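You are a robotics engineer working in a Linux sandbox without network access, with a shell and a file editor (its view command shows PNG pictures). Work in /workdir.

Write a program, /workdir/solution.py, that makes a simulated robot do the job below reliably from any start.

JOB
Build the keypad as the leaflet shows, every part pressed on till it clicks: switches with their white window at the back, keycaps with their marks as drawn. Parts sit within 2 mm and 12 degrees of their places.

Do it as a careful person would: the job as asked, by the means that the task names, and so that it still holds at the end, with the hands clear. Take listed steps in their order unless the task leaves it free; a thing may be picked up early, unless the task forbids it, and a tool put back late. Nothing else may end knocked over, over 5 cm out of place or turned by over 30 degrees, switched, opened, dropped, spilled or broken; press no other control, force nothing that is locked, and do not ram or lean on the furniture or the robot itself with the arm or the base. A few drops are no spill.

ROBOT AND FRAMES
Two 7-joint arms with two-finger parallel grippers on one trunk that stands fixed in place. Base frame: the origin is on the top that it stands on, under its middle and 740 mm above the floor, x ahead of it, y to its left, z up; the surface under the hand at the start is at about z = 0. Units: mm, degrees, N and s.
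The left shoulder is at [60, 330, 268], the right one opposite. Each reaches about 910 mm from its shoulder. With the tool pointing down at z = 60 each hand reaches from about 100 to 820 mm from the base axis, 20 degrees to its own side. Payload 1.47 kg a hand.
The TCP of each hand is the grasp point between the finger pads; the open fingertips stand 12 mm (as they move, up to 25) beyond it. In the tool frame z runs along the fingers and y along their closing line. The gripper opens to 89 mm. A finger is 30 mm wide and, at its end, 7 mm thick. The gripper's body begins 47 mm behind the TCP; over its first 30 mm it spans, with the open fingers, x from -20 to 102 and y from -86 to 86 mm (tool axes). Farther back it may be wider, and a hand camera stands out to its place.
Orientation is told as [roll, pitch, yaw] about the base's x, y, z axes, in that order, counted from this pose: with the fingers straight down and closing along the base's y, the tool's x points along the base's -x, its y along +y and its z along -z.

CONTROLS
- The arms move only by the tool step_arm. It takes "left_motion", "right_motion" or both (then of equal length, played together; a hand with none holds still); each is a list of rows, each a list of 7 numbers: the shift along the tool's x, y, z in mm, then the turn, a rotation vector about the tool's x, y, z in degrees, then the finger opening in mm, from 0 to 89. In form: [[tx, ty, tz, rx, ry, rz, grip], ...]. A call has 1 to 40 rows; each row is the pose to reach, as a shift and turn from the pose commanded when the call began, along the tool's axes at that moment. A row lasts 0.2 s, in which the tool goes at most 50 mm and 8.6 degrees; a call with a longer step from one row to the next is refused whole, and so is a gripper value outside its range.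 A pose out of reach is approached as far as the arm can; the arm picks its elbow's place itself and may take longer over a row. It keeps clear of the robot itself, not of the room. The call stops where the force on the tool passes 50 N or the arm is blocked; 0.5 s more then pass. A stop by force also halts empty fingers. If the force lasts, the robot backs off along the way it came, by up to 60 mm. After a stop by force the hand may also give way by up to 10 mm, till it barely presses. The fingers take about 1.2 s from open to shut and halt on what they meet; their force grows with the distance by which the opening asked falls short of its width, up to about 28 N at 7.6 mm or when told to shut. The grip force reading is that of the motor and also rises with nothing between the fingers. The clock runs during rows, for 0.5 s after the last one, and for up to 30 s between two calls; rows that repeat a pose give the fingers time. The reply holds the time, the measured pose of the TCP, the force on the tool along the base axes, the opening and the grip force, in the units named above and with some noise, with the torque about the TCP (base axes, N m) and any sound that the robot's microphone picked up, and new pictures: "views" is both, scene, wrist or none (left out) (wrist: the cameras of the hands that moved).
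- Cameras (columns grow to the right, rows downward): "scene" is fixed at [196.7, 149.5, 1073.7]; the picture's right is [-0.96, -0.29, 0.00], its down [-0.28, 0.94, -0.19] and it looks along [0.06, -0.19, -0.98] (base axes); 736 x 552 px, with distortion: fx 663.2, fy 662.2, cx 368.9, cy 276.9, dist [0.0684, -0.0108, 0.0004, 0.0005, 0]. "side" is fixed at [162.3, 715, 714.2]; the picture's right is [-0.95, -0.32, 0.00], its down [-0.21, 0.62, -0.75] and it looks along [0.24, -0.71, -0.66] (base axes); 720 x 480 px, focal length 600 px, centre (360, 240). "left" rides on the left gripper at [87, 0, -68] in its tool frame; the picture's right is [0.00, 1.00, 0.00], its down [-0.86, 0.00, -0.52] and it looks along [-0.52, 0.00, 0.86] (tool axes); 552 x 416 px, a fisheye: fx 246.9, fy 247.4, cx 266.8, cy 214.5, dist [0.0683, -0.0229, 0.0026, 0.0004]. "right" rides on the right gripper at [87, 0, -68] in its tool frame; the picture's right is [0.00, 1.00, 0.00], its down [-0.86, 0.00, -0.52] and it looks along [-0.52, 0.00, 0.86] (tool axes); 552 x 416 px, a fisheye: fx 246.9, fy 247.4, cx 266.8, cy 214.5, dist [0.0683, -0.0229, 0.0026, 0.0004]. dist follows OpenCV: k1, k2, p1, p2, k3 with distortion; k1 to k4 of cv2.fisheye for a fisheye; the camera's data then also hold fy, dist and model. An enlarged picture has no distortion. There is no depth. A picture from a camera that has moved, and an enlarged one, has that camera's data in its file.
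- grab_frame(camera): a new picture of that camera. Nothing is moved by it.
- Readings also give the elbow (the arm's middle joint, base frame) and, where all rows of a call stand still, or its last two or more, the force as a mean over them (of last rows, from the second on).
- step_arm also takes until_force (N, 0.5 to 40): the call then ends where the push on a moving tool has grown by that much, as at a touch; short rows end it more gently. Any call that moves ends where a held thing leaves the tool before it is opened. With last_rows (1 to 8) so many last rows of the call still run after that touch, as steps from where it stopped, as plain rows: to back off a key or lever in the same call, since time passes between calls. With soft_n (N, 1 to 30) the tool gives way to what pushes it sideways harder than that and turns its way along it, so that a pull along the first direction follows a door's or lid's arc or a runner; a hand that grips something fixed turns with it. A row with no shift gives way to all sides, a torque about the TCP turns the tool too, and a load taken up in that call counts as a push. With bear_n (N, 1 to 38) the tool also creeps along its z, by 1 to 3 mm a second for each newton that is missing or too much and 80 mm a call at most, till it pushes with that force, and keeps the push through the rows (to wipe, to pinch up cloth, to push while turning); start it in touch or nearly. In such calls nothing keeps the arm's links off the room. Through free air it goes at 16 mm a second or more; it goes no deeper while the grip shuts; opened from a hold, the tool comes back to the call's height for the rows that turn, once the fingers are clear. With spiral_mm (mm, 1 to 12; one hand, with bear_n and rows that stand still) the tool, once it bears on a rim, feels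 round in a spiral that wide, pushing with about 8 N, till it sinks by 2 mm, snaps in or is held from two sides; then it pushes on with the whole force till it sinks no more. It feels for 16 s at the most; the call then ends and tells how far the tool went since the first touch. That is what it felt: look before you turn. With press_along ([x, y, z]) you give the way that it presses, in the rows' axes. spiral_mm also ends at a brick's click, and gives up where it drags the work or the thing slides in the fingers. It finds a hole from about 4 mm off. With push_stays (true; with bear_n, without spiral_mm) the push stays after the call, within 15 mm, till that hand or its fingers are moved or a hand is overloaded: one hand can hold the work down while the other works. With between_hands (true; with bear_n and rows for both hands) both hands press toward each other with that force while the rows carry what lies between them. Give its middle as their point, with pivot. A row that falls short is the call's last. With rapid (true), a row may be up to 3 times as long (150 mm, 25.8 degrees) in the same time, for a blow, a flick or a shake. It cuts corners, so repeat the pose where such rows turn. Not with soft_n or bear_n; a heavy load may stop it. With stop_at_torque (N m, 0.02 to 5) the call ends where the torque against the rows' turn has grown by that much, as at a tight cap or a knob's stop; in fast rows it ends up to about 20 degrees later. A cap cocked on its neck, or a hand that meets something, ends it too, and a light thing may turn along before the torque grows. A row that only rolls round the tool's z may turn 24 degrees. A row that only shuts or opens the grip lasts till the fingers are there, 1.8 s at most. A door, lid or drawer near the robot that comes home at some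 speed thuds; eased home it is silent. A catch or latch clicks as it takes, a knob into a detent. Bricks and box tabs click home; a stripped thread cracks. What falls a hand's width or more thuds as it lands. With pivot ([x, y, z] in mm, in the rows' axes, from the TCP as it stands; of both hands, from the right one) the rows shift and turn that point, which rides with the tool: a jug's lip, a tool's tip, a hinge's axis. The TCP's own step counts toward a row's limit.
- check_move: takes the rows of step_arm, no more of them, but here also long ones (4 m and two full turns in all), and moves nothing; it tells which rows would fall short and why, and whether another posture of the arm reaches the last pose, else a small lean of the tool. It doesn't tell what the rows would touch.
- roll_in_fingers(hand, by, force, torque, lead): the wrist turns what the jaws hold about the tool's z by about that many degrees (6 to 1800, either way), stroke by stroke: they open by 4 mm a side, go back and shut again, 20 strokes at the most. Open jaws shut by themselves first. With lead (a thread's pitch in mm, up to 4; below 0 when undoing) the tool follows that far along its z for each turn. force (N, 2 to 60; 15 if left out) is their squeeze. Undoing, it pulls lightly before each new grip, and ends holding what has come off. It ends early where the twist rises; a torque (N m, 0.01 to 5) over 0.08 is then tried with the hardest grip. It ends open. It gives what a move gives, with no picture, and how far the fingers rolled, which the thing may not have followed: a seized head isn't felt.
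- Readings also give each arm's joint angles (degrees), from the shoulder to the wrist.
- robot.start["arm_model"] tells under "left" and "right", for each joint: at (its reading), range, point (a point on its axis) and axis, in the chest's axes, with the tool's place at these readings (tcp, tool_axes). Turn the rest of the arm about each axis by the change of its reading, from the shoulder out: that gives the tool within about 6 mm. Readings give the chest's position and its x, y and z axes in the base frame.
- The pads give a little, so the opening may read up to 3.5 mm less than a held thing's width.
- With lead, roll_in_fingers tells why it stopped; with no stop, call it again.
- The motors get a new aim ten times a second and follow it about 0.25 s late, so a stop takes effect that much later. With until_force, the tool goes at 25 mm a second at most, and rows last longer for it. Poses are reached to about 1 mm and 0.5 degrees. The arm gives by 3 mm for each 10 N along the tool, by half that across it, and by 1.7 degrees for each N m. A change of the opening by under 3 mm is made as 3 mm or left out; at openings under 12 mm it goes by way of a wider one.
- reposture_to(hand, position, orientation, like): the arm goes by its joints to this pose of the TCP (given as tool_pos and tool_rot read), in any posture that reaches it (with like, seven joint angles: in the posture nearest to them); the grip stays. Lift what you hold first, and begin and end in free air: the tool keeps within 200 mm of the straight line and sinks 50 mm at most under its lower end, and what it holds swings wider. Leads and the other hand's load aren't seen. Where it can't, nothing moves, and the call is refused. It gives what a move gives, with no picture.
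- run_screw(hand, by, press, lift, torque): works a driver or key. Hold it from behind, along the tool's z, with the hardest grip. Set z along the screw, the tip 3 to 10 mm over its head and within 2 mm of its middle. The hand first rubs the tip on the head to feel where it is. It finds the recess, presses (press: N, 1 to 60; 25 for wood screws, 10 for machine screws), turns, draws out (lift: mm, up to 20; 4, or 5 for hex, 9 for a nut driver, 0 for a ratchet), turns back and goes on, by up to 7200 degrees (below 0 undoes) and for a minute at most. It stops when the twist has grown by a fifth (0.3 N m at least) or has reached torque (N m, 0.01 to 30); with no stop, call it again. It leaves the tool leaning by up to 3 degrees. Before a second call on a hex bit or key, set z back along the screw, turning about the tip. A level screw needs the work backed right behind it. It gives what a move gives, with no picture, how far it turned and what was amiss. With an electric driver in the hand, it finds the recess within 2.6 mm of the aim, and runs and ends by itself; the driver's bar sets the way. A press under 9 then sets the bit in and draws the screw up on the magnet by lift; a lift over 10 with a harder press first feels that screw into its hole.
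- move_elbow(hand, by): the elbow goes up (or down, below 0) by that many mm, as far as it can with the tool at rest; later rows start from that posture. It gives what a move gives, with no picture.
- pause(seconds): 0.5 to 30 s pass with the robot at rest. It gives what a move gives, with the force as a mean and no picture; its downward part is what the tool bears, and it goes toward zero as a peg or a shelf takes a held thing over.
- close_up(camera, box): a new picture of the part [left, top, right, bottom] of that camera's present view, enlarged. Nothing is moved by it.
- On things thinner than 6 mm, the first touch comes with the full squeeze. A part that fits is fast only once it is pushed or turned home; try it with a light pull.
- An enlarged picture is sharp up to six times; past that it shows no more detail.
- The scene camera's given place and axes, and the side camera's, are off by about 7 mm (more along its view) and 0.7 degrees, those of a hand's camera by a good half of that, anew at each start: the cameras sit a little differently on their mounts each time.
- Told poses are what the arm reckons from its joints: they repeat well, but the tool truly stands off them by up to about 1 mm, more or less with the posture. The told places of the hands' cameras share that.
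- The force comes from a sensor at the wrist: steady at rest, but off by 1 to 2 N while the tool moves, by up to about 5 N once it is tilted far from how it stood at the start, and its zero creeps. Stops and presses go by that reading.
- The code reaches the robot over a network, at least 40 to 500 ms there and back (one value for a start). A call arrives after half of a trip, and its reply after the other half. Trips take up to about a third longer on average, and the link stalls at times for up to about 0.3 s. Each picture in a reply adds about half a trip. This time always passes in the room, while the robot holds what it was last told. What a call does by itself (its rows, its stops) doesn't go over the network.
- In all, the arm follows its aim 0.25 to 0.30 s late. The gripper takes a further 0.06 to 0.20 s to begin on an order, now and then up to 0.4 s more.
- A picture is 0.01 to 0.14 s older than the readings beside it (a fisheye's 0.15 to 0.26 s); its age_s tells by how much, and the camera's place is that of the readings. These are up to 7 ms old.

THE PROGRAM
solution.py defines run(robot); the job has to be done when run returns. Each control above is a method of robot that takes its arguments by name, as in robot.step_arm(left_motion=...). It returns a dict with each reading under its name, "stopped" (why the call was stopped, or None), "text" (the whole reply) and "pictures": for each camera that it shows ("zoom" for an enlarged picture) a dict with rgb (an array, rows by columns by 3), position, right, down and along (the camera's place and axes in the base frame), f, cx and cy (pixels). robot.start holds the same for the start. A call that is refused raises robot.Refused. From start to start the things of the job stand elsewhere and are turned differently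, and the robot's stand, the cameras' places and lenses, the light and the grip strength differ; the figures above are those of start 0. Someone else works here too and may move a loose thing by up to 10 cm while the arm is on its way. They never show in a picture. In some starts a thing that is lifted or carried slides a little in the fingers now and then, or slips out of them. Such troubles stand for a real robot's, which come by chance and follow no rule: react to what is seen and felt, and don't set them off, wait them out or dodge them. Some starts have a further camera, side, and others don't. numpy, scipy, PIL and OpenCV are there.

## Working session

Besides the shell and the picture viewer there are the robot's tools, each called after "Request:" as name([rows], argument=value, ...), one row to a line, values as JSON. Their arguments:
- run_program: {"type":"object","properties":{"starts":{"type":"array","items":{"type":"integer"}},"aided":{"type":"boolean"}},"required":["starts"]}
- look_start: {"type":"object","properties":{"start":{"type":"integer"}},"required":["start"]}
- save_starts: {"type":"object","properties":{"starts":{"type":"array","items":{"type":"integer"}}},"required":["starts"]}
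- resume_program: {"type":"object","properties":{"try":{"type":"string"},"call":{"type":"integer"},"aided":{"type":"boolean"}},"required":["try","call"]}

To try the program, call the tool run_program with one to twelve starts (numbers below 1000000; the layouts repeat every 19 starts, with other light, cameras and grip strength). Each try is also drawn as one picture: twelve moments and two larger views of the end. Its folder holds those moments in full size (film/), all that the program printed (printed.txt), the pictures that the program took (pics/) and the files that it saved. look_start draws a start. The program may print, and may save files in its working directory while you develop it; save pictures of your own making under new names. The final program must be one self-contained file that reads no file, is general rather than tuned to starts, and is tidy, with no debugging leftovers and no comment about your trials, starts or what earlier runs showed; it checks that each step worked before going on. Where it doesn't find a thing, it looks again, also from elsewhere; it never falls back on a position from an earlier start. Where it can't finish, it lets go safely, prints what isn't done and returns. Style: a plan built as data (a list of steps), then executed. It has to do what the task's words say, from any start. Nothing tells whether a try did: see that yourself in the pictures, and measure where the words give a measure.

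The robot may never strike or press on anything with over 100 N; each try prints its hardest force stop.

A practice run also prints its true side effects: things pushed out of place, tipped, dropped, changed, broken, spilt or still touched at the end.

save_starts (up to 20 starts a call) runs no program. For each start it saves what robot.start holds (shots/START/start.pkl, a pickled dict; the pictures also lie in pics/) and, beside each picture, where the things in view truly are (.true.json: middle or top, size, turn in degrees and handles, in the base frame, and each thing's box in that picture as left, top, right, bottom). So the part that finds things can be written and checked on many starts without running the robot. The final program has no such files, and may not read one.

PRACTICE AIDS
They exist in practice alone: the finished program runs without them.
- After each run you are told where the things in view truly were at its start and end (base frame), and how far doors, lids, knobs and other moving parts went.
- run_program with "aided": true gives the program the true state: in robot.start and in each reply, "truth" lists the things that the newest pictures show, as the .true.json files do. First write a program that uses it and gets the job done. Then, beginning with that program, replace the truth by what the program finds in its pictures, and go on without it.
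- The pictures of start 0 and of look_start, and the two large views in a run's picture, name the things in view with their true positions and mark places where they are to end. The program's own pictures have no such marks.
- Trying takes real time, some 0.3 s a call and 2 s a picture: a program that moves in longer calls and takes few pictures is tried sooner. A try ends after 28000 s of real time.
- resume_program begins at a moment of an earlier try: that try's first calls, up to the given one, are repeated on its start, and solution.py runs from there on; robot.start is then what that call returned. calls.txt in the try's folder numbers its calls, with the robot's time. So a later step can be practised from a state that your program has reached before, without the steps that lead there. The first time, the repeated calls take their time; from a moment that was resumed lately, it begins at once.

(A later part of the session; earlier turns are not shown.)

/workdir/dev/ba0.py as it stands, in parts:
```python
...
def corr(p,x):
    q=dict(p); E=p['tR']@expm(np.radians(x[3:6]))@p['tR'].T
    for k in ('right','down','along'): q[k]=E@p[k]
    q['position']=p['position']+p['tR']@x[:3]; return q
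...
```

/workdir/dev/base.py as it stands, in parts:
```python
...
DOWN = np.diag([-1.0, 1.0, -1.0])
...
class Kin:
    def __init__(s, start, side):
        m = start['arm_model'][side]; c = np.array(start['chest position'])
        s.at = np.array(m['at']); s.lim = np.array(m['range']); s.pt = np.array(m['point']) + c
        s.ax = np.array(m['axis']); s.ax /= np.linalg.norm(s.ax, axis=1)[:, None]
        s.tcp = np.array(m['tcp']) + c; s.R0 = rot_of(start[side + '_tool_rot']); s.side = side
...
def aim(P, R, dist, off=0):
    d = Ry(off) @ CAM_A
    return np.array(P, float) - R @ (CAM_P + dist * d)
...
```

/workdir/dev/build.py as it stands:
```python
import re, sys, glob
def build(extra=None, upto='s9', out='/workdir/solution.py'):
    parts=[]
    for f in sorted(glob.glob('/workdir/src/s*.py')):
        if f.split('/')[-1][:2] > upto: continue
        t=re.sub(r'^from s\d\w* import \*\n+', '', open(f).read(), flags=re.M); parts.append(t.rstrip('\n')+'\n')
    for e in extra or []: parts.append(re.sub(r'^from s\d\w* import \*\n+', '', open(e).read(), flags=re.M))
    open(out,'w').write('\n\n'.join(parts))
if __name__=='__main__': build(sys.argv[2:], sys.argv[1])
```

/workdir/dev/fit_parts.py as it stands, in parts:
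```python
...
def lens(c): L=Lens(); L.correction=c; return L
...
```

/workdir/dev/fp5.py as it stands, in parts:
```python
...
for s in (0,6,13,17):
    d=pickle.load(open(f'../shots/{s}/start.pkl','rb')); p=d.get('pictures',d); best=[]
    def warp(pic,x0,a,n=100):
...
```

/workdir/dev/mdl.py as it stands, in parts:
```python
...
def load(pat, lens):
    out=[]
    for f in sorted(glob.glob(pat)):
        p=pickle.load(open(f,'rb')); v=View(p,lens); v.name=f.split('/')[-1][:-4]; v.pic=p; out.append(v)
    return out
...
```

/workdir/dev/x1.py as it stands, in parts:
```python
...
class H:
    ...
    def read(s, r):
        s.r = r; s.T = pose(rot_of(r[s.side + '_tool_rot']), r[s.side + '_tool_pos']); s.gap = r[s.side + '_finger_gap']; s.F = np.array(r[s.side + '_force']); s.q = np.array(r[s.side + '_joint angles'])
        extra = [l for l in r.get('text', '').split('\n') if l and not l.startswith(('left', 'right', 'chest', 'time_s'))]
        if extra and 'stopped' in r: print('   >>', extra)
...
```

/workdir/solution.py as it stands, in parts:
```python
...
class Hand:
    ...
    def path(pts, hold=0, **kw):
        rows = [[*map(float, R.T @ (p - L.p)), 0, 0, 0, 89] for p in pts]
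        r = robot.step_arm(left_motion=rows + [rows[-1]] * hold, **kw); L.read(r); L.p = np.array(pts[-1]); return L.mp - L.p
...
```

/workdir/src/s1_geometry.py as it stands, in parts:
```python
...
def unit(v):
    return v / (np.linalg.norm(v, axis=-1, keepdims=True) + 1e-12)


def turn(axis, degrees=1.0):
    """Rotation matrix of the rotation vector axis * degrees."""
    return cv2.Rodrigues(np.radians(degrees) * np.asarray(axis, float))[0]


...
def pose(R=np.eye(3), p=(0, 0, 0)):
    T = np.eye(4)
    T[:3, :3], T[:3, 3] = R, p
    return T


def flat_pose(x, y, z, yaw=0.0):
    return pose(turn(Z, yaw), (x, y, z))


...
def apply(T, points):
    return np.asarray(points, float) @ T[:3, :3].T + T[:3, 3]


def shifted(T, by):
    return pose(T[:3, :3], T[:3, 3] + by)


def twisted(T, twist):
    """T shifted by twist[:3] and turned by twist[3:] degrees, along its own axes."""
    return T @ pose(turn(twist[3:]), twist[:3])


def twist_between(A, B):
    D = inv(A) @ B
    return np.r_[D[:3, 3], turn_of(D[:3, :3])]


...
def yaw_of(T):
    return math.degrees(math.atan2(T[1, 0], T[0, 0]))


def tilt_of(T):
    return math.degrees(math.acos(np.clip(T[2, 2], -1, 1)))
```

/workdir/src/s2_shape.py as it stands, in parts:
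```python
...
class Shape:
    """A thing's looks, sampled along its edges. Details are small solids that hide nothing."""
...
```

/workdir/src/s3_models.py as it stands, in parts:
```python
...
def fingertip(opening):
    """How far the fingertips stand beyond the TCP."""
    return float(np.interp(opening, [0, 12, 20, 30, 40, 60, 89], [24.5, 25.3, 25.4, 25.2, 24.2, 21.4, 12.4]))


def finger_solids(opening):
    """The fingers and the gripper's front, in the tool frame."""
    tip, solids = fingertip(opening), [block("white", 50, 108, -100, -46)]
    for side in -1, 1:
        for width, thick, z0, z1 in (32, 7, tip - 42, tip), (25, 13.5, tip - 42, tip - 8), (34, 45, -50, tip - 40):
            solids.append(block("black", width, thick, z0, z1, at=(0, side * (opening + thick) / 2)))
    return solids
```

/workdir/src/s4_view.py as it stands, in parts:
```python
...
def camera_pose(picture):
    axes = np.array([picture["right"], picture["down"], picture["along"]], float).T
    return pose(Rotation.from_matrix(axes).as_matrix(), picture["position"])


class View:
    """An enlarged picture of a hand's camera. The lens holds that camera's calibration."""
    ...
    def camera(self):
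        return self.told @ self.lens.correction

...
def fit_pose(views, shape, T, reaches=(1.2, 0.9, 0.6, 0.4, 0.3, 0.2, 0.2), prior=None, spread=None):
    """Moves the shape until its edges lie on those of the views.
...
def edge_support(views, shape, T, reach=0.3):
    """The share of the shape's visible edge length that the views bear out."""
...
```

View /workdir/dev/v.png

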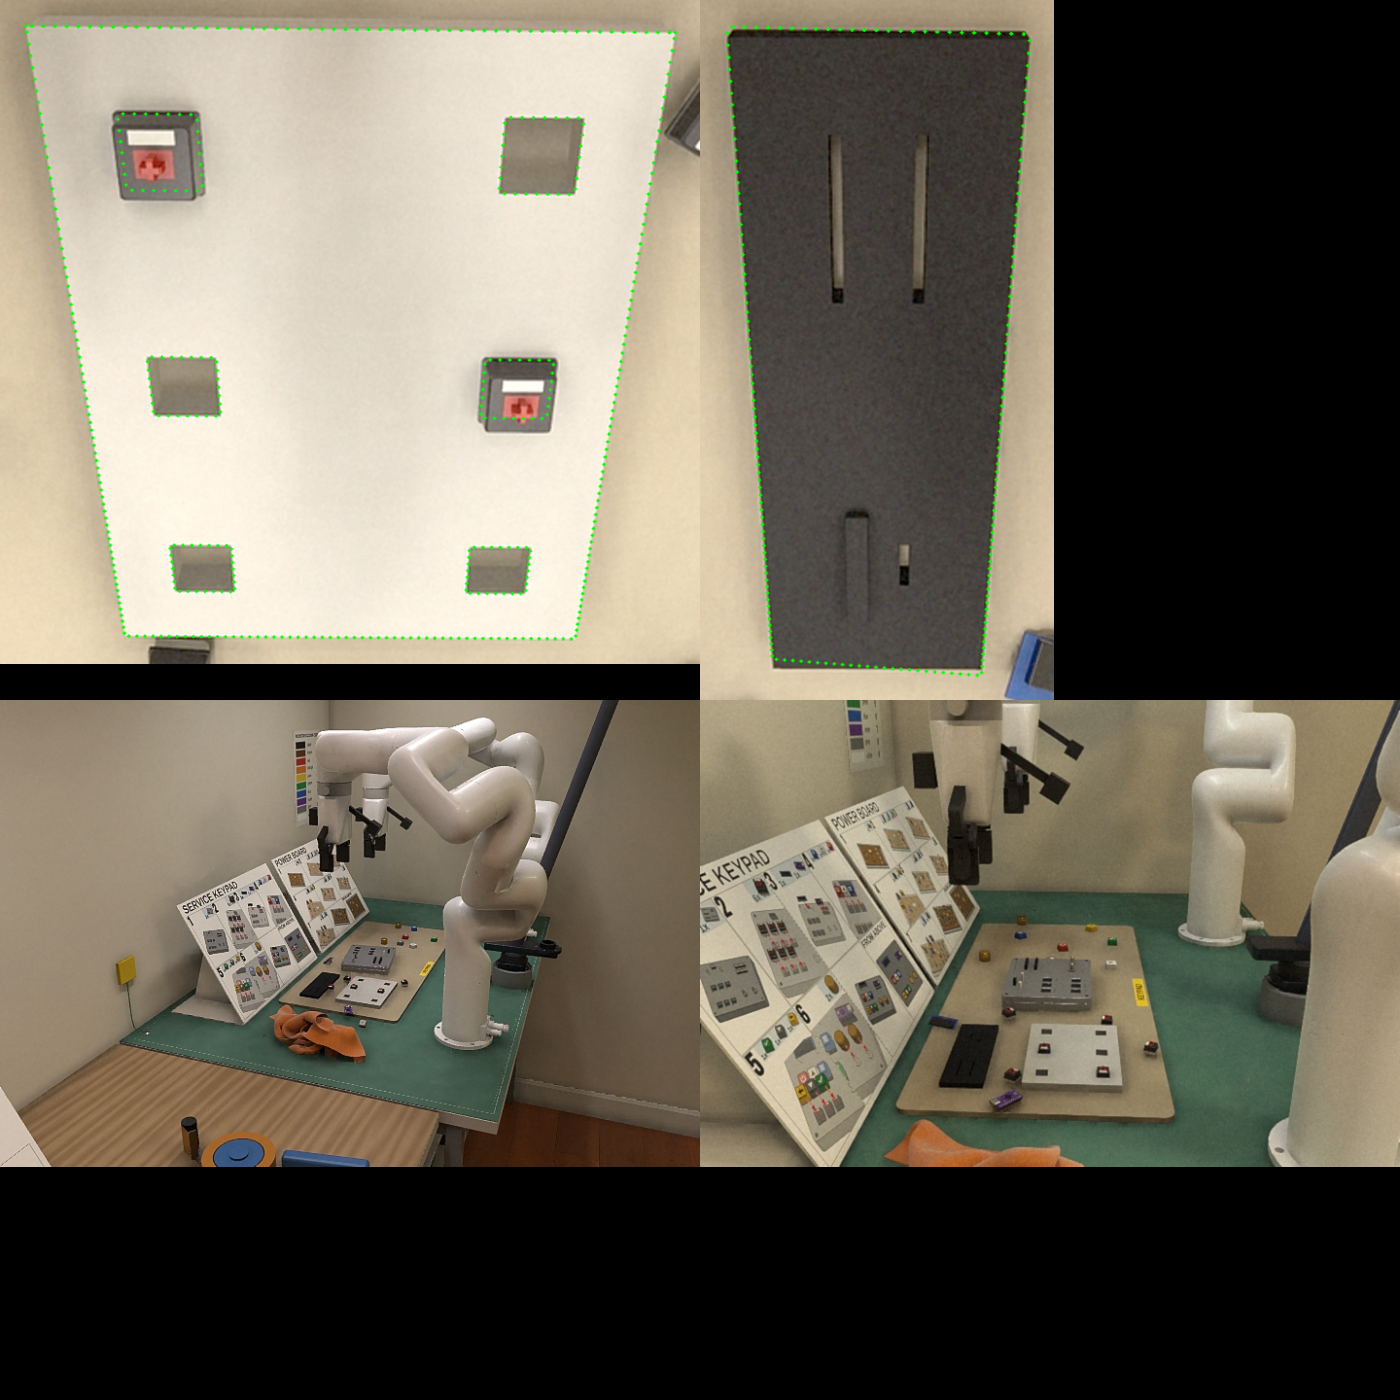

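```bash
cd /workdir
cat > src/s5_arm.py <<'E'
from s3_models import *
from s4_view import *

# ----------------------------------------------------------------------------------------------
# Keeping clear: obstacles are boxes, the robot is a set of balls and points
# ----------------------------------------------------------------------------------------------


def box(T, size, middle=(0, 0, 0)):
    """A box as the inverse of its pose and its half sizes."""
    return inv(T @ pose(p=middle)), np.asarray(size, float) / 2


def span(x, y, z):
    """An upright box from its ranges."""
    ranges = np.array([x, y, z], float)
    return box(pose(), np.ptp(ranges, axis=1), ranges.mean(1))


def boxes_of(shape, T):
    groups = [solid.corners for solid in shape.solids]
    if shape.details:
        groups.append(np.vstack([solid.corners for solid in shape.details]))
    return [box(T, np.ptp(g, axis=0), (g.min(0) + g.max(0)) / 2) for g in groups]


def clearance(boxes, points, radii=0.0, most=60.0):
    """For each set of points (the last axis but one), the least room between their balls and the boxes."""
    flat = points.reshape(-1, 3).astype(np.float32)
    room = np.full(len(flat), np.inf, np.float32)
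    if len(flat):
        low, high = flat.min(0), flat.max(0)
        reach = np.linalg.norm(high - low) / 2 + np.max(radii) + most
        for back, half in boxes:
            if (np.abs(apply(back, (low + high) / 2)) - half).max() < reach:
                out = np.abs(flat @ back[:3, :3].T.astype(np.float32) + np.float32(back[:3, 3])) - np.float32(half)
                deepest = np.maximum(np.maximum(out[:, 0], out[:, 1]), out[:, 2])
                outside = np.maximum(out, 0)
                room = np.minimum(room, np.sqrt(np.einsum("ij,ij->i", outside, outside)) + np.minimum(deepest, 0))
    return np.minimum((room.reshape(points.shape[:-1]) - radii).min(-1), most)


def finger_points(opening):
    """Points on the rims of both fingers, in the tool frame."""
    tip = fingertip(opening)
    rim = [(x, 0) for x in (0, 4.5, 9, 12.5)] + [(14.8, 1.2), (16, 3.5), (16, 8), (16, 13), (16, 19), (16, 28)]
    points = [(x, y, back) for x, back in rim for y in (0, 7)]
    points += [(x, 13.5, back) for x, back in ((0, 8), (6, 8), (12.5, 8), (12.5, 16), (12.5, 28))]
    return np.unique([(a * x, b * (opening / 2 + y), tip - back)
                      for x, y, back in points for a in (-1, 1) for b in (-1, 1)], axis=0)


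def hand_balls(opening):
    """The gripper behind its fingers, with the camera: rows of x, y, z and radius in the tool frame."""
    wide = opening / 2
    balls = [(0, s * y, z, r) for s in (-1, 1)
             for y, z, r in ((wide + 10, -24, 17), (wide + 27, -38, 14), (0.65 * wide + 46, -48 - 0.4 * wide, 13),
                             (28, -68, 27), (22, -100, 33), (15, -140, 38), (42, -165, 18))]
    balls += [(-48, y, z, 11) for y in (-10, 10) for z in (-88, -118)]
    balls += [(0, 0, -66, 26), (0, 0, -180, 42), (95, 0, -83, 23), (68, 0, -104, 12), (48, 0, -118, 12)]
    return np.array(balls, float)


def placed(poses, points):
    """The points in each of the poses."""
    poses = np.asarray(poses)
    return points @ np.swapaxes(poses[..., :3, :3], -1, -2) + poses[..., None, :3, 3]


# ----------------------------------------------------------------------------------------------
# The arms
# ----------------------------------------------------------------------------------------------

CRUISE = 115.0  # height of the TCP between places
ARM_ROOM = 10.0  # kept between an arm and the room


class Trouble(Exception):
    """A step could not be done as planned; the text says why."""


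class Linkage:
    """The kinematics of one arm."""

    def __init__(self, start, side):
        model = start["arm_model"][side]
        chest = pose(np.array(start["chest axes"], float).T, start["chest position"])
        self.at, self.limits = np.array(model["at"], float), np.array(model["range"], float)
        self.points, self.axes = apply(chest, model["point"]), unit(np.array(model["axis"]) @ chest[:3, :3].T)
        self.tool = tool_pose(start, side)
        self.shoulder = self.points[0]

    def forward(self, joints):
        """The tool's pose, and a point and the direction of each joint's axis."""
        R, p, points, axes = np.eye(3), np.zeros(3), [], []
        for point, axis, angle in zip(self.points, self.axes, joints - self.at):
            points.append(R @ point + p)
            axes.append(R @ axis)
            R = R @ turn(axis, angle)
            p = points[-1] - R @ point
        return pose(R, p) @ self.tool, np.array(points), np.array(axes)

    def solve(self, T, joints):
        """The posture near these joints that reaches T with the same third joint, or None."""
        joints, free = np.array(joints, float), [0, 1, 3, 4, 5, 6]
        for _ in range(30):
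            now, points, axes = self.forward(joints)
            miss = np.r_[T[:3, 3] - now[:3, 3], 200 * cv2.Rodrigues(T[:3, :3] @ now[:3, :3].T)[0].ravel()]
            if np.linalg.norm(miss) < 0.3:
                joints = np.where(np.arange(7) == 3, joints, (joints + 180) % 360 - 180)
                return joints if (np.abs(joints - self.limits.mean(1)) < np.ptp(self.limits, axis=1) / 2 - 5).all() else None
            rates = np.radians(np.c_[np.cross(axes, now[:3, 3] - points), 200 * axes])[free]
            change = np.linalg.solve(rates @ rates.T + 0.01 * np.eye(6), rates @ miss)
            joints[free] += change * min(1.0, 35 / np.abs(change).max())
        return None

    def postures(self, T):
        """Postures that reach T, those with the elbow straight up first."""
        wrist = apply(T, (0, 0, -250)) - self.shoulder
        if np.linalg.norm(wrist) > 740:
            return
        bearing = -math.degrees(math.atan2(wrist[1], wrist[0]))
        lean = np.interp(np.linalg.norm(wrist[:2]), [150, 400, 650], [-45, -5, 45])
        rolls = (0,) if T[2, 2] < -0.85 else (0, 90, -90)
        for swivel, roll in itertools.product((0, 30, -30), rolls):
            guess = np.array([bearing, lean, swivel, 125, roll, 60, 0.0])
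            tool = self.forward(guess)[0]
            side = tool[:3, :3].T @ T[:3, 0]
            guess[6] = -math.degrees(math.atan2(side[1], side[0]))
            joints = self.solve(T, guess)
            if joints is not None:
                yield joints

    def balls(self, joints, opening):
        """Balls that cover the arm and the hand: their middles and radii."""
        T, points, _ = self.forward(joints)
        shoulder, elbow, wrist, hand = points[1], points[3], points[5], hand_balls(opening)
        middles = [(shoulder + elbow) / 2, elbow, 0.67 * elbow + 0.33 * wrist, 0.33 * elbow + 0.67 * wrist, wrist,
                   apply(T, (0, 0, -235))]
        return (np.vstack([middles, apply(T, hand[:, :3]), apply(T, [(0, s * (opening / 2 + 4), 8) for s in (-1, 1)])]),
                np.r_[90, 95, 90, 75, 68, 48, hand[:, 3], 22, 22])


def tool_pose(reading, side):
    R = Rotation.from_euler("xyz", reading[side + "_tool_rot"], degrees=True).as_matrix()
    return pose(R @ DOWN, reading[side + "_tool_pos"])


class Lens:
    """A hand's fisheye camera: where it sits on the tool, and the correction found for that."""

    def __init__(self, picture, tool):
        self.mount, self.correction = inv(tool) @ camera_pose(picture), np.eye(4)
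        self.f, self.dist = np.array([picture["f"], picture["fy"]]), picture["dist"]
        self.middle, self.size = np.array([picture["cx"], picture["cy"]]), np.array(picture["rgb"].shape[1::-1])

    def window(self, tool, point, radius):
        """The box of the fisheye picture that holds a ball round that point."""
        q = apply(inv(tool @ self.mount @ self.correction), point)
        angle = math.atan2(math.hypot(q[0], q[1]), q[2])
        bent = angle * (1 + sum(k * angle ** (2 * n + 2) for n, k in enumerate(self.dist)))
        half = np.clip(self.f[0] * radius / np.linalg.norm(q), 12, self.size[1] / 2 - 1)
        middle = np.clip(self.middle + self.f * bent * unit(q[:2]), half, self.size - 1 - half)
        return [int(round(v)) for v in (*(middle - half), *(middle + half))]


class Arm:
    """One arm with its gripper and camera."""

    def __init__(self, robot, side, room):
        self.robot, self.side, self.room, self.other = robot, side, room, None
        self.linkage = Linkage(robot.start, side)
        self.read(robot.start)
        self.lens = Lens(robot.start.get("pictures", robot.start)[side], self.tool)
        self.aim, self.opening, self.heard = self.tool, min(self.gap, 89.0), []

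    def read(self, reply):
        self.tool, self.joints = tool_pose(reply, self.side), np.array(reply[self.side + "_joint angles"], float)
        self.force = np.array(reply.get(self.side + "_mean force", reply[self.side + "_force"]), float)
        self.gap = float(reply[self.side + "_finger_gap"])

    def took(self, reply, aim):
        """Takes in a move's reply; true if the move ran to its end."""
        self.read(reply)
        self.heard += [line for line in reply["text"].splitlines() if line.startswith("heard")]
        self.aim = self.tool if reply["stopped"] else aim
        return not reply["stopped"]

    def follow(self, poses, **options):
        rows = [[*twist_between(self.aim, T).tolist(), float(self.opening)] for T in poses]
        return self.took(self.robot.step_arm(**{self.side + "_motion": rows}, **options), poses[-1])

    def move(self, T, step=30.0, rest=1, **options):
        """Goes straight to T, by that many mm a row; true if nothing stopped it."""
        start, way = self.aim, twist_between(self.aim, T)
        count = min(40 - rest, max(1, math.ceil(max(np.linalg.norm(way[:3]) / step, np.linalg.norm(way[3:]) / 7))))
        return self.follow([twisted(start, way * (k + 1) / count) for k in range(count)] + [T] * rest, **options)

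    def settle(self, T, within=0.3, tries=5):
        """Comes as near to T across the table as the joints' steps allow."""
        for k in range(tries):
            miss = T[:3, 3] - self.tool[:3, 3]
            if np.linalg.norm(miss[:2]) < within and abs(miss[2]) < 0.6:
                return
            self.move(pose(T[:3, :3], self.aim[:3, 3] + miss * (0.6 if np.linalg.norm(miss) < 1 else 1.0)))

    def set_fingers(self, opening):
        self.opening = opening
        self.follow([self.aim])

    def look(self, point, radius, blockers=()):
        """An enlarged picture of the ball round that point."""
        picture = self.robot.close_up(camera=self.side, box=self.lens.window(self.tool, point, radius))
        hand = Shape(finger_solids(self.gap), spacing=100)
        return View(picture["pictures"]["zoom"], self.lens, [(hand, self.tool), *blockers])

    def room_at(self, postures, boxes, fingers=True):
        """The least room that these postures leave to the boxes, and to the other arm less a margin."""
        middles, radii = zip(*[self.linkage.balls(joints, max(self.gap, self.opening)) for joints in postures])
        middles, radii = np.array(middles)[:, :None if fingers else -2], radii[0][:None if fingers else -2]
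        others, sizes = self.other.linkage.balls(self.other.joints, self.other.gap)
        between = np.linalg.norm(middles[:, :, None] - others, axis=-1) - radii[:, None] - sizes
        own_foot = span(*[(v - 60, v + 60) for v in self.linkage.shoulder[:2]], (0, 330))
        other_foot = span(*[(v - 65, v + 65) for v in self.other.linkage.shoulder[:2]], (0, 330))
        return min(clearance(boxes + [other_foot], middles, radii).min(), between.min() - 10,
                   clearance([own_foot], middles[:, 4:], radii[4:]).min() - 5)

    def posture_for(self, T):
        """A posture that reaches T with room to spare, or None."""
        walls = self.room.walls()
        for joints in self.linkage.postures(T):
            if self.room_at([joints], walls, fingers=False) > ARM_ROOM:
                return joints
        return None

    def above(self, T, extra=0.0):
        """T raised until the fingers and the hand clear what lies on the bench."""
        return shifted(T, Z * (max(0.0, CRUISE - 25 - apply(T, (0, 0, 25))[2]) + extra))

    def way_is_clear(self, start, end):
        steps = np.linspace(0, 1, 3 + int(np.abs(end - start).max() / 6))[1:]
        boxes = self.room.walls() + self.room.things()
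        least = min(ARM_ROOM, self.room_at([start], boxes) - 1)
        return self.room_at([start + (end - start) * s for s in steps], boxes) > least

    def swing(self, joints, T=None):
        T = self.linkage.forward(joints)[0] if T is None else T
        angles = Rotation.from_matrix(T[:3, :3] @ DOWN).as_euler("xyz", degrees=True)
        try:
            reply = self.robot.reposture_to(hand=self.side, position=T[:3, 3].tolist(),
                                            orientation=angles.tolist(), like=joints.tolist())
        except self.robot.Refused as refusal:
            raise Trouble(f"the {self.side} arm was refused its way: {refusal}") from None
        if not self.took(reply, T):
            raise Trouble(f"the {self.side} arm was stopped on its way: {reply['stopped']}")

    def rise(self, extra=0.0):
        T = self.above(self.aim, extra)
        if T[2, 3] > self.aim[2, 3] + 3:
            self.move(T, rest=0)

    def travel(self, T, joints=None):
        """Goes through free air to T, or to above T if T is low."""
        joints = self.posture_for(T) if joints is None else joints
        if joints is None:
            raise Trouble(f"the {self.side} arm can't reach {T[:3, 3].round()}")
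        self.rise()
        for lift, extra in itertools.product((0, 70), (0, 70, 150)):
            goal = self.above(T, extra)
            end = self.linkage.solve(goal, joints)
            start = self.linkage.solve(shifted(self.aim, Z * lift), self.joints) if lift else self.joints
            if start is None or end is None:
                continue
            for via in [], [self.home(start, end)]:
                stops = [start, *via, end]
                if all(self.way_is_clear(a, b) for a, b in zip(stops, stops[1:])):
                    self.rise(lift)
                    for posture in via:
                        self.swing(posture)
                    self.swing(end, goal)
                    if extra:
                        self.move(self.above(T))
                    return
        raise Trouble(f"the {self.side} arm finds no clear way to {T[:3, 3].round()}")

    def home(self, start, end):
        """A posture high over the bench, between two others."""
        inward = 25.0 if self.side == "left" else -25.0
        return np.array([inward, -15, 0, 115, 0, 80, (start[6] + end[6]) / 2])

    def park(self):
        """Lifts the hand high in front of its own shoulder, out of the other arm's way."""
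        rest = np.array([0.0 if self.side == "right" else -20.0, -25, 0, 105, 0, 95, self.joints[6]])
        if np.abs(rest - self.joints).max() > 3:
            self.travel(self.linkage.forward(rest)[0], rest)
E
cat > dev/t_ik.py <<'E'
import sys,pickle,time; sys.path.insert(0,'/workdir/src')
from s5_arm import *
np.set_printoptions(suppress=True,precision=1,linewidth=200)
d=pickle.load(open('/workdir/shots/0/start.pkl','rb')); L=Linkage(d,'right')
for q in ([0,-25,0,105,0,95,0],[-25,-15,0,115,0,80,0],[0,-25,0,80,0,95,0],[0,-15,0,80,0,110,0]):
    T,P,A=L.forward(np.array(q,float)); print(q,T[:3,3],T[:3,2],P[3],P[5])
t=time.time()
for p,R in (((350,-100,40),DOWN),((350,-100,40),turn(Z,150)@DOWN),((200,-260,40),turn(Z,90)@DOWN),((300,250,40),turn(Z,90)@DOWN),((350,-100,40),turn(Z,30)@DOWN@turn(Y,60)),((350,-100,40),turn(Z,120)@DOWN@turn(Y,60)),((350,-100,40),turn(Z,210)@DOWN@turn(Y,60))):
    print(p,R[:,2],[q for q in L.postures(pose(R,p))][:4])
print(time.time()-t)
E
python dev/t_ik.py
```

```text
[0, -25, 0, 105, 0, 95, 0] [ 404.7 -329.9  452.2] [ 0.1 -0.  -1. ] [ -16.4 -329.9  555.7] [ 307.5 -330.   691.4]
[-25, -15, 0, 115, 0, 80, 0] [ 423.9 -499.6  334.5] [-0. -0. -1.] [  37.1 -319.3  564.6] [ 355.  -467.6  581.4]
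[0, -25, 0, 80, 0, 95, 0] [ 409.  -329.9  639.8] [ 0.5 -0.  -0.9] [ -16.4 -329.9  555.7] [ 219.8 -330.   815.6]
[0, -15, 0, 80, 0, 110, 0] [ 409.6 -329.9  540.2] [ 0.1 -0.  -1. ] [  34.8 -329.9  564.6] [ 312.4 -330.   779.5]
(350, -100, 40) [ 0.  0. -1.] [array([  38.4,    3.5,    0. ,  149.6,    0. ,   27. , -141.6]), array([   7.8,    4. ,   30. ,  149.6,   -4.4,   27. , -138.4]), array([  69. ,    4. ,  -30. ,  149.6,    4.4,   27. , -144.9])]
(350, -100, 40) [ 0.  0. -1.] [array([ 38.4,   3.5,   0. , 149.7,  -0.1,  26.8,  68.4]), array([  7.8,   4. ,  30. , 149.6,  -4.5,  26.9,  71.7]), array([ 69. ,   4. , -30. , 149.7,   4.4,  26.9,  65.2])]
(200, -260, 40) [ 0.  0. -1.] []
(300, 250, 40) [ 0.  0. -1.] [array([ 67.5,  43.1,   0. ,  86.6,  -0.1,  50.3, 157.5])]
(350, -100, 40) [-0.8 -0.4 -0.5] [array([  12. ,   52.9,   30. ,   88.4,  -10.9,  104.2, -161.5]), array([  12. ,   52.9,   30. ,   88.4,  -10.9,  104.2, -161.5]), array([  12.1,   52.9,   30. ,   88.4,  -10.9,  104.3, -161.6]), array([ 58.2,  53. , -30. ,  87.7,  19.8, 107. , 169.1])]
(350, -100, 40) [ 0.4 -0.8 -0.5] [array([ 64.6,  29.4,   0. , 124.5, -47.2,  76.6, 158. ]), array([ 64.6,  29.4,   0. , 124.5, -47.2,  76.6, 158. ]), array([ 64.6,  29.4,   0. , 124.5, -47.2,  76.6, 158. ]), array([ 36.4,  33.7,  30. , 123. , -57.7,  87.9, 165.3])]
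(350, -100, 40) [ 0.7  0.4 -0.5] [array([-168.4,  112. ,  -30. ,  164.9,  166.7,   40. ,  -16.8])]
0.06717824935913086
```

```bash
cd /workdir; python - <<'E'
p='src/s5_arm.py'; t=open(p).read()
t=t.replace("bearing = -math.degrees(math.atan2(wrist[1], wrist[0]))","bearing = self.axes[0, 2] * math.degrees(math.atan2(wrist[1], wrist[0]))")
t=t.replace("""            tool = self.forward(guess)[0]
            side = tool[:3, :3].T @ T[:3, 0]
            guess[6] = -math.degrees(math.atan2(side[1], side[0]))
            joints = self.solve(T, guess)
            if joints is not None:
""","""            tool, _, axes = self.forward(guess)
            guess[6] = (axes[6] @ tool[:3, 2]) * yaw_of(inv(tool) @ T)
            joints = self.solve(T, guess)
            if joints is not None and abs(joints[0] - bearing) < 80:
""")
t=t.replace("""        inward = 25.0 if self.side == "left" else -25.0
        return np.array([inward, -15,""","""        return np.array([25.0, -15,""")
t=t.replace("""rest = np.array([0.0 if self.side == "right" else -20.0, -25, 0, 105, 0, 95, self.joints[6]])""","""rest = np.array([0.0, -20, 0, 95, 0, 105, self.joints[6]])""")
open(p,'w').write(t)
E
python dev/t_ik.py | tail -8
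cat > dev/x2.py <<'E'
import pickle
np.set_printoptions(suppress=True, linewidth=220, precision=2)
class Room:
    def __init__(s, wall, foot): s.wall, s.foot = wall, foot
    def walls(s): return [span((-500, 1500), (-1500, 1500), (-100, 0)), span((-500, 1500), (-1500, s.wall), (0, 1500)), span((-70, 80), (-60, 60), (0, 1100)),
                          box(pose(turn(Y, -60), (s.foot, 0, 0)), (270, 1200, 100), (135, 0, -50))]
    def things(s): return [span((140, s.foot), (-500, 600), (0, 50))]
def run(robot):
    C = pickle.load(open('/workdir/dev/corr.pkl', 'rb')); room = Room(-600, 535)
    h, Rr = Arm(robot, 'left', room), Arm(robot, 'right', room); h.other, Rr.other = Rr, h; h.lens.correction = C['L36']
    Rr.park(); N = [0]
    def zoom(P, rad):
        v = h.look(P, rad); pickle.dump((v.rgb, v.f, v.middle, v.camera, h.tool, h.gap), open(f'v{N[0]:03d}.pkl', 'wb')); N[0] += 1; return v
    def look(P, R, rad, d=190, shifts=((0, 0), (0, 70), (0, -70))):
        V = []
        for k, (a, b) in enumerate(shifts):
            T = pose(R, np.array(P) - R @ (np.array([87, 0, -68]) + d * np.array([-.518, 0, .855]) + [a, b, 0]))
            if k == 0: h.travel(T)
            h.move(T, rest=2); V.append(zoom(P, rad))
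        return V
    case = flat_pose(358, -40, 30, -90); RS = (3, 2.5, 2, 1.5, 1.2, .9, .6, .4, .3, .2, .2)
    V = look(case[:3, 3], turn(Z, 90) @ DOWN, 90); case = fit_pose(V, CASE, case, RS); print('case', case[:3, 3], yaw_of(case), tilt_of(case), edge_support(V, CASE, case))
    def do(kind, T, seat, grasp, width, rim, scan=True):
        nonlocal case
        sh = SHAPES[kind]; print('=====', kind)
        h.opening = width + 10; V = look(T[:3, 3], (T @ grasp)[:3, :3], 28)
        T = fit_pose(V, sh, T, RS); print('part', T[:3, 3], yaw_of(T), tilt_of(T), edge_support(V, sh, T))
        if edge_support(V, sh, T) < .6: return
        G = T @ grasp; h.move(shifted(G, Z * 30)); h.move(G, step=6); h.settle(G)
        h.set_fingers(0); print('gap', h.gap, h.force); held = inv(h.tool) @ T; held[1, 3] = 0
        h.rise(); h.move(h.aim); v = zoom((h.tool @ held)[:3, 3], 24)
        T2 = fit_pose([v], sh, h.tool @ held, prior=h.tool @ held, spread=(.5, .5, .5, 3, 3, 3)); print('in hand', twist_between(h.tool @ held, T2), edge_support([v], sh, T2), h.gap); held = inv(h.tool) @ T2
        G = case @ seat @ inv(held); h.travel(G); h.move(shifted(G, Z * (rim + 8)), rest=2)
        v = zoom((case @ seat)[:3, 3], 60); c2 = fit_pose([v], CASE, case, prior=case, spread=(2, 2, .3, .05, .05, 2)); print('case moved', twist_between(case, c2), edge_support([v], CASE, c2)); case = c2
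        S = case @ seat; at = lambda x, y, z: S @ pose(p=(x, y, z)) @ inv(held); where = lambda: apply(inv(S), (h.tool @ held)[:3, 3])
        h.move(at(0, 0, rim + 1.5), rest=2); F0 = h.force; F = lambda: (h.force - F0) @ S[:3, :3]; good = []
        if scan:
          for ax in (0, 1):
            out = []
            for o in (-1.4, -1, -.7, -.35, 0, .35, .7, 1, 1.4):
                xy = np.eye(2)[ax] * o
                h.follow([at(*xy, rim + 1.5)] * 3 + [at(*xy, rim + z) for z in (1, .3, -.4, -1.1, -1.8, -2.5, -2.5)]); w = where(); out.append(np.r_[o, w, F()])
                if w[2] < rim - 1.7: good.append(xy)
                h.move(at(*xy, rim + 1.5), rest=0)
            print(np.array(out).T.round(1))
        xy = np.mean(good, 0) if good else np.zeros(2); z = rim + 1; h.move(at(*xy, z)); out = []
        for k in range(40):
            z -= 1; xy = xy + .12 * F()[:2]; h.heard = []; ok = h.move(at(*xy, z), rest=2); out.append(np.r_[z, where(), F()])
            if h.heard: print(k, h.heard)
            if F()[2] > 30 or not ok or where()[2] < -2.5: break
        print(np.array(out).T.round(1))
        h.move(at(*where()), rest=1); print('eased', F()); h.set_fingers(width + 6); h.move(shifted(h.aim, Z * 20), step=8)
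        h.opening = 50; V = look(S[:3, 3], G[:3, :3], 28, 150); c2 = fit_pose(V, CASE, case); T = fit_pose(V, sh, S, RS); print('seated', twist_between(c2 @ seat, T), edge_support(V, sh, T), 'case', twist_between(case, c2)); case = c2
    down = lambda x, z, w, yaw=0: pose(turn(Z, yaw) @ DOWN, (x, 0, z + fingertip(w)))
    do('switch', flat_pose(352, 165, 18, 0), flat_pose(*KEY_PLACES[0], 0), down(5, 2, 14.6, 180), 15, 5)
    do('switch', flat_pose(282, 214, 18, 0), flat_pose(*KEY_PLACES[1], 0), down(5, 2, 14.6, 180), 15, 5, False)
    do('controller', flat_pose(387.5, 267.5, 16, 46), flat_pose(40, 30, 11), down(0, -1.5, 18, 180), 18, 5.6)
    do('white cap', flat_pose(260, -134, 8, 95), flat_pose(*KEY_PLACES[1], 6.8), down(6, 2, 18, 180), 18, 3.5)
    do('knob', flat_pose(474, -157, 8, -90), flat_pose(24, -34, 3), down(0, 4, 20, 180), 20, 10)
    h.rise()
E
python dev/build.py s5 dev/x2.py
```

```text
(350, -100, 40) [ 0.  0. -1.] [array([  38.4,    3.4,    0. ,  149.6,   -0. ,   27. , -141.6]), array([   7.8,    4.1,   30. ,  149.6,   -4.5,   27. , -138.4]), array([  69. ,    4. ,  -30. ,  149.6,    4.4,   27. , -144.9])]
(350, -100, 40) [ 0.  0. -1.] [array([ 38.4,   3.4,   0. , 149.7,  -0.1,  26.8,  68.4]), array([  7.8,   4. ,  30. , 149.6,  -4.5,  26.9,  71.7]), array([ 69. ,   4. , -30. , 149.7,   4.4,  26.9,  65.2])]
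(200, -260, 40) [ 0.  0. -1.] []
(300, 250, 40) [ 0.  0. -1.] [array([ 67.5,  43.1,   0. ,  86.6,  -0.1,  50.3, 157.5]), array([ 90.1,  47.7, -30. ,  85.5,  27.1,  54.2, 142.1])]
(350, -100, 40) [-0.8 -0.4 -0.5] [array([  12. ,   52.9,   30. ,   88.5,  -10.8,  104.2, -161.5]), array([  12. ,   52.9,   30. ,   88.4,  -10.9,  104.2, -161.5]), array([  12. ,   52.9,   30. ,   88.4,  -10.9,  104.2, -161.5]), array([ 58.2,  53. , -30. ,  87.8,  19.7, 107. , 169.1])]
(350, -100, 40) [ 0.4 -0.8 -0.5] [array([ 64.6,  29.4,   0. , 124.5, -47.2,  76.6, 158. ]), array([ 64.6,  29.4,   0. , 124.5, -47.2,  76.6, 158. ]), array([ 64.6,  29.3,   0. , 124.5, -47.2,  76.6, 158.1]), array([ 36.4,  33.7,  30. , 123. , -57.7,  87.9, 165.3])]
(350, -100, 40) [ 0.7  0.4 -0.5] [array([ 85.2,  55.2, -30. , 168.6,  15.7, -86. ,  39.7]), array([ 85.2,  55.2, -30. , 168.6,  15.7, -86. ,  39.7])]
0.043306589126586914
```

Request:
run_program(starts=[36], aided=true)

```text
start 36: the program ran to its end; ended at 613 s after 422 calls; force stops 0; side effects: none; picture: runs/012_start36/film.png
truly, at the start (base frame, mm): keypad case middle [358.0, -40.0, 26.0], turned -90.0 degrees; key switch middle [282.0, 214.0, 19.0], turned 0.0 degrees; key switch middle [221.0, 148.0, 17.0], turned -112.0 degrees; key switch middle [273.0, 78.0, 17.0], turned -95.0 degrees; key switch middle [385.0, 222.0, 17.0], turned 152.0 degrees; key switch middle [352.0, 165.0, 19.0], turned 0.0 degrees; key switch middle [407.0, 64.0, 17.0], turned 128.0 degrees; red keycap middle [343.0, -215.0, 13.0], turned -165.0 degrees; white keycap middle [260.0, -134.0, 13.0], turned 95.0 degrees; blue keycap middle [425.0, -276.0, 13.0], turned -47.0 degrees; yellow keycap middle [292.0, -326.0, 13.0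], turned 143.0 degrees; grey keycap middle [359.0, -146.0, 13.0], turned 26.0 degrees; green keycap middle [253.0, -252.0, 13.0], turned -1.0 degrees; knurled knob middle [474.0, -157.0, 16.0], turned -9.0 degrees; knurled knob middle [430.0, -357.0, 16.0], turned 19.0 degrees; controller module middle [387.0, 268.0, 14.0], turned 46.0 degrees
truly, at the end (base frame, mm): keypad case middle [359.0, -41.0, 26.0], turned -90.0 degrees; key switch middle [361.0, -10.0, 31.0], turned -90.0 degrees; key switch middle [222.0, 147.0, 17.0], turned -112.0 degrees; key switch middle [274.0, 78.0, 17.0], turned -95.0 degrees; key switch middle [385.0, 221.0, 17.0], turned 152.0 degrees; key switch middle [361.0, 10.0, 31.0], turned -90.0 degrees; key switch middle [408.0, 63.0, 17.0], turned 128.0 degrees; red keycap middle [344.0, -216.0, 13.0], turned -165.0 degrees; white keycap middle [362.0, -24.0, 39.0], turned -90.0 degrees; blue keycap middle [425.0, -277.0, 13.0], turned -47.0 degrees; yellow keycap middle [292.0, -326.0, 13.0], turned 143.0 degrees; grey keycap middle [360.0, -147.0, 13.0], turned 26.0 degrees; green keycap middle [254.0, -252.0, 13.0], turned -1.0 degrees; knurled knob middle [325.0, -66.0, 40.0], turned -16.0 degrees; knurled knob middle [431.0, -358.0, 16.0], turned 19.0 degrees; controller module middle [398.0, -82.0, 37.0], turned -92.0 degrees
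2.   -2.3  -1.3  -1.8  -2.6  -3.3  -2.5  -3.   -2.1  -2.5  -3.4  -2.4  -2.4   0.   -1.5  -0.4  -0.2  -0.3]
 [  0.8   2.9   4.6   6.4   8.6   9.   10.   11.9  14.2  16.4  17.1  19.1  20.3  22.1  23.6  24.7  24.8  20.1  21.8  22.4  22.3  22.6]]
eased [ 0.   -0.71 -1.96]
seated [ 0.17 -0.42 -3.29  0.21 -8.4  -1.09] 0.32869280738752016 case [ 0.24  0.37 -0.17 -0.31  0.29 -0.09]
===== knob
part [ 476.52 -158.66    7.57] -82.71789204515478 0.6332523466258049 0.7805942763997789
gap 19.6 [ 0.04 -0.29  0.38]
in hand [-0.18  0.87  0.1   0.04 -0.22 -0.58] 0.47913485300911324 19.6
case moved [-0.    0.14 -0.11  0.   -0.05  0.08] 0.7078040778737975
[[-1.4 -1.  -0.7 -0.4  0.   0.4  0.7  1.   1.4]
 [-0.7 -0.3 -0.4 -0.  -0.1  0.8  0.2  1.7  1.8]
 [ 0.5 -0.4 -0.4 -0.4 -0.5  0.5 -0.5  0.5  0. ]
 [10.2  7.3  7.3  7.5  7.8 10.2  7.1 10.4 10.2]
 [-0.2  1.3  1.9 -0.2 -0.3 -2.3 -0.8 -1.9 -2. ]
 [-0.1 -1.4 -1.  -1.4  0.1 -1.7 -0.5 -1.3 -1.4]
 [ 5.3  0.4  0.7  0.2  0.4  6.7  0.3  6.6  6.3]]
[[-1.4 -1.  -0.7 -0.4  0.   0.4  0.7  1.   1.4]
 [ 0.2  0.1 -0.   0.1  0.1  0.7  0.8  0.5  1.1]
 [-1.1 -1.1 -1.  -0.4 -0.5  0.6  1.   1.6  2.2]
 [ 7.3  7.7  7.1  7.3  7.2 10.2 10.1 10.3 10.1]
 [-0.5 -0.1  0.  -0.2 -0.7 -0.6 -2.3 -1.6 -0.6]
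 [ 0.6 -0.1  0.1 -1.  -1.4 -1.4 -1.1 -0.3  0.2]
 [ 0.3  0.2 -0.1 -0.3  0.6  6.   6.5  5.6  4.9]]
16 ['heard: snap']
[[ 10.    9.    8.    7.    6.    5.    4.    3.    2.    1.    0.   -1.   -2.   -3.   -4.   -5.   -6.   -7.   -8.   -9.  -10.  -11.  -12.  -13. ]
 [  0.3   0.2   0.1  -0.    0.2   0.2   0.1   0.    0.1   0.3   0.5   0.5   0.5   0.5   0.6   0.6  -0.    0.    0.    0.1   0.2   0.7   0.8   0.6]
 [  0.   -0.2  -0.3  -0.3  -0.7  -0.6  -0.5  -0.3  -0.7  -0.6  -0.5  -0.5  -0.5  -0.4  -0.4  -0.4  -0.5  -0.5  -0.6  -0.5  -0.5  -0.5  -0.6  -0.6]
 [ 10.1   9.4   8.3   7.1   6.    4.9   4.    3.    1.8   0.6   0.5   0.5   0.4   0.4   0.3   0.2  -0.6  -0.6  -0.7  -0.7  -1.   -1.8  -2.4  -3.2]
 [ -0.4  -0.7  -0.4  -0.1  -0.1   0.1  -0.1  -0.1  -0.1  -0.1  -0.6  -0.2  -1.3  -0.9  -2.4  -1.9  -2.8  -3.   -2.9  -2.   -2.7  -2.1  -2.2  -0.9]
 [ -0.1  -0.9  -0.9  -0.7  -0.5  -0.2  -0.4  -0.3  -0.3  -0.4  -0.7  -0.5  -1.2  -2.   -1.1  -1.8  -2.4  -2.5  -1.4  -2.2  -2.7  -1.3  -1.2  -1.5]
 [ -0.    1.3   0.1  -0.    0.   -0.   -0.1   0.1  -0.1  -0.    2.2   2.6   4.9   6.5   8.4   9.9  10.4  12.   13.2  14.6  16.1  16.3  16.1  16.2]]
eased [ 0.23 -0.32  0.6 ]
seated [-0.06 -0.05 -0.52 -0.23  0.57  1.15] 0.8041187523105707 case [ 0.26  0.04  0.24 -0.01 -0.44  0.17]
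```

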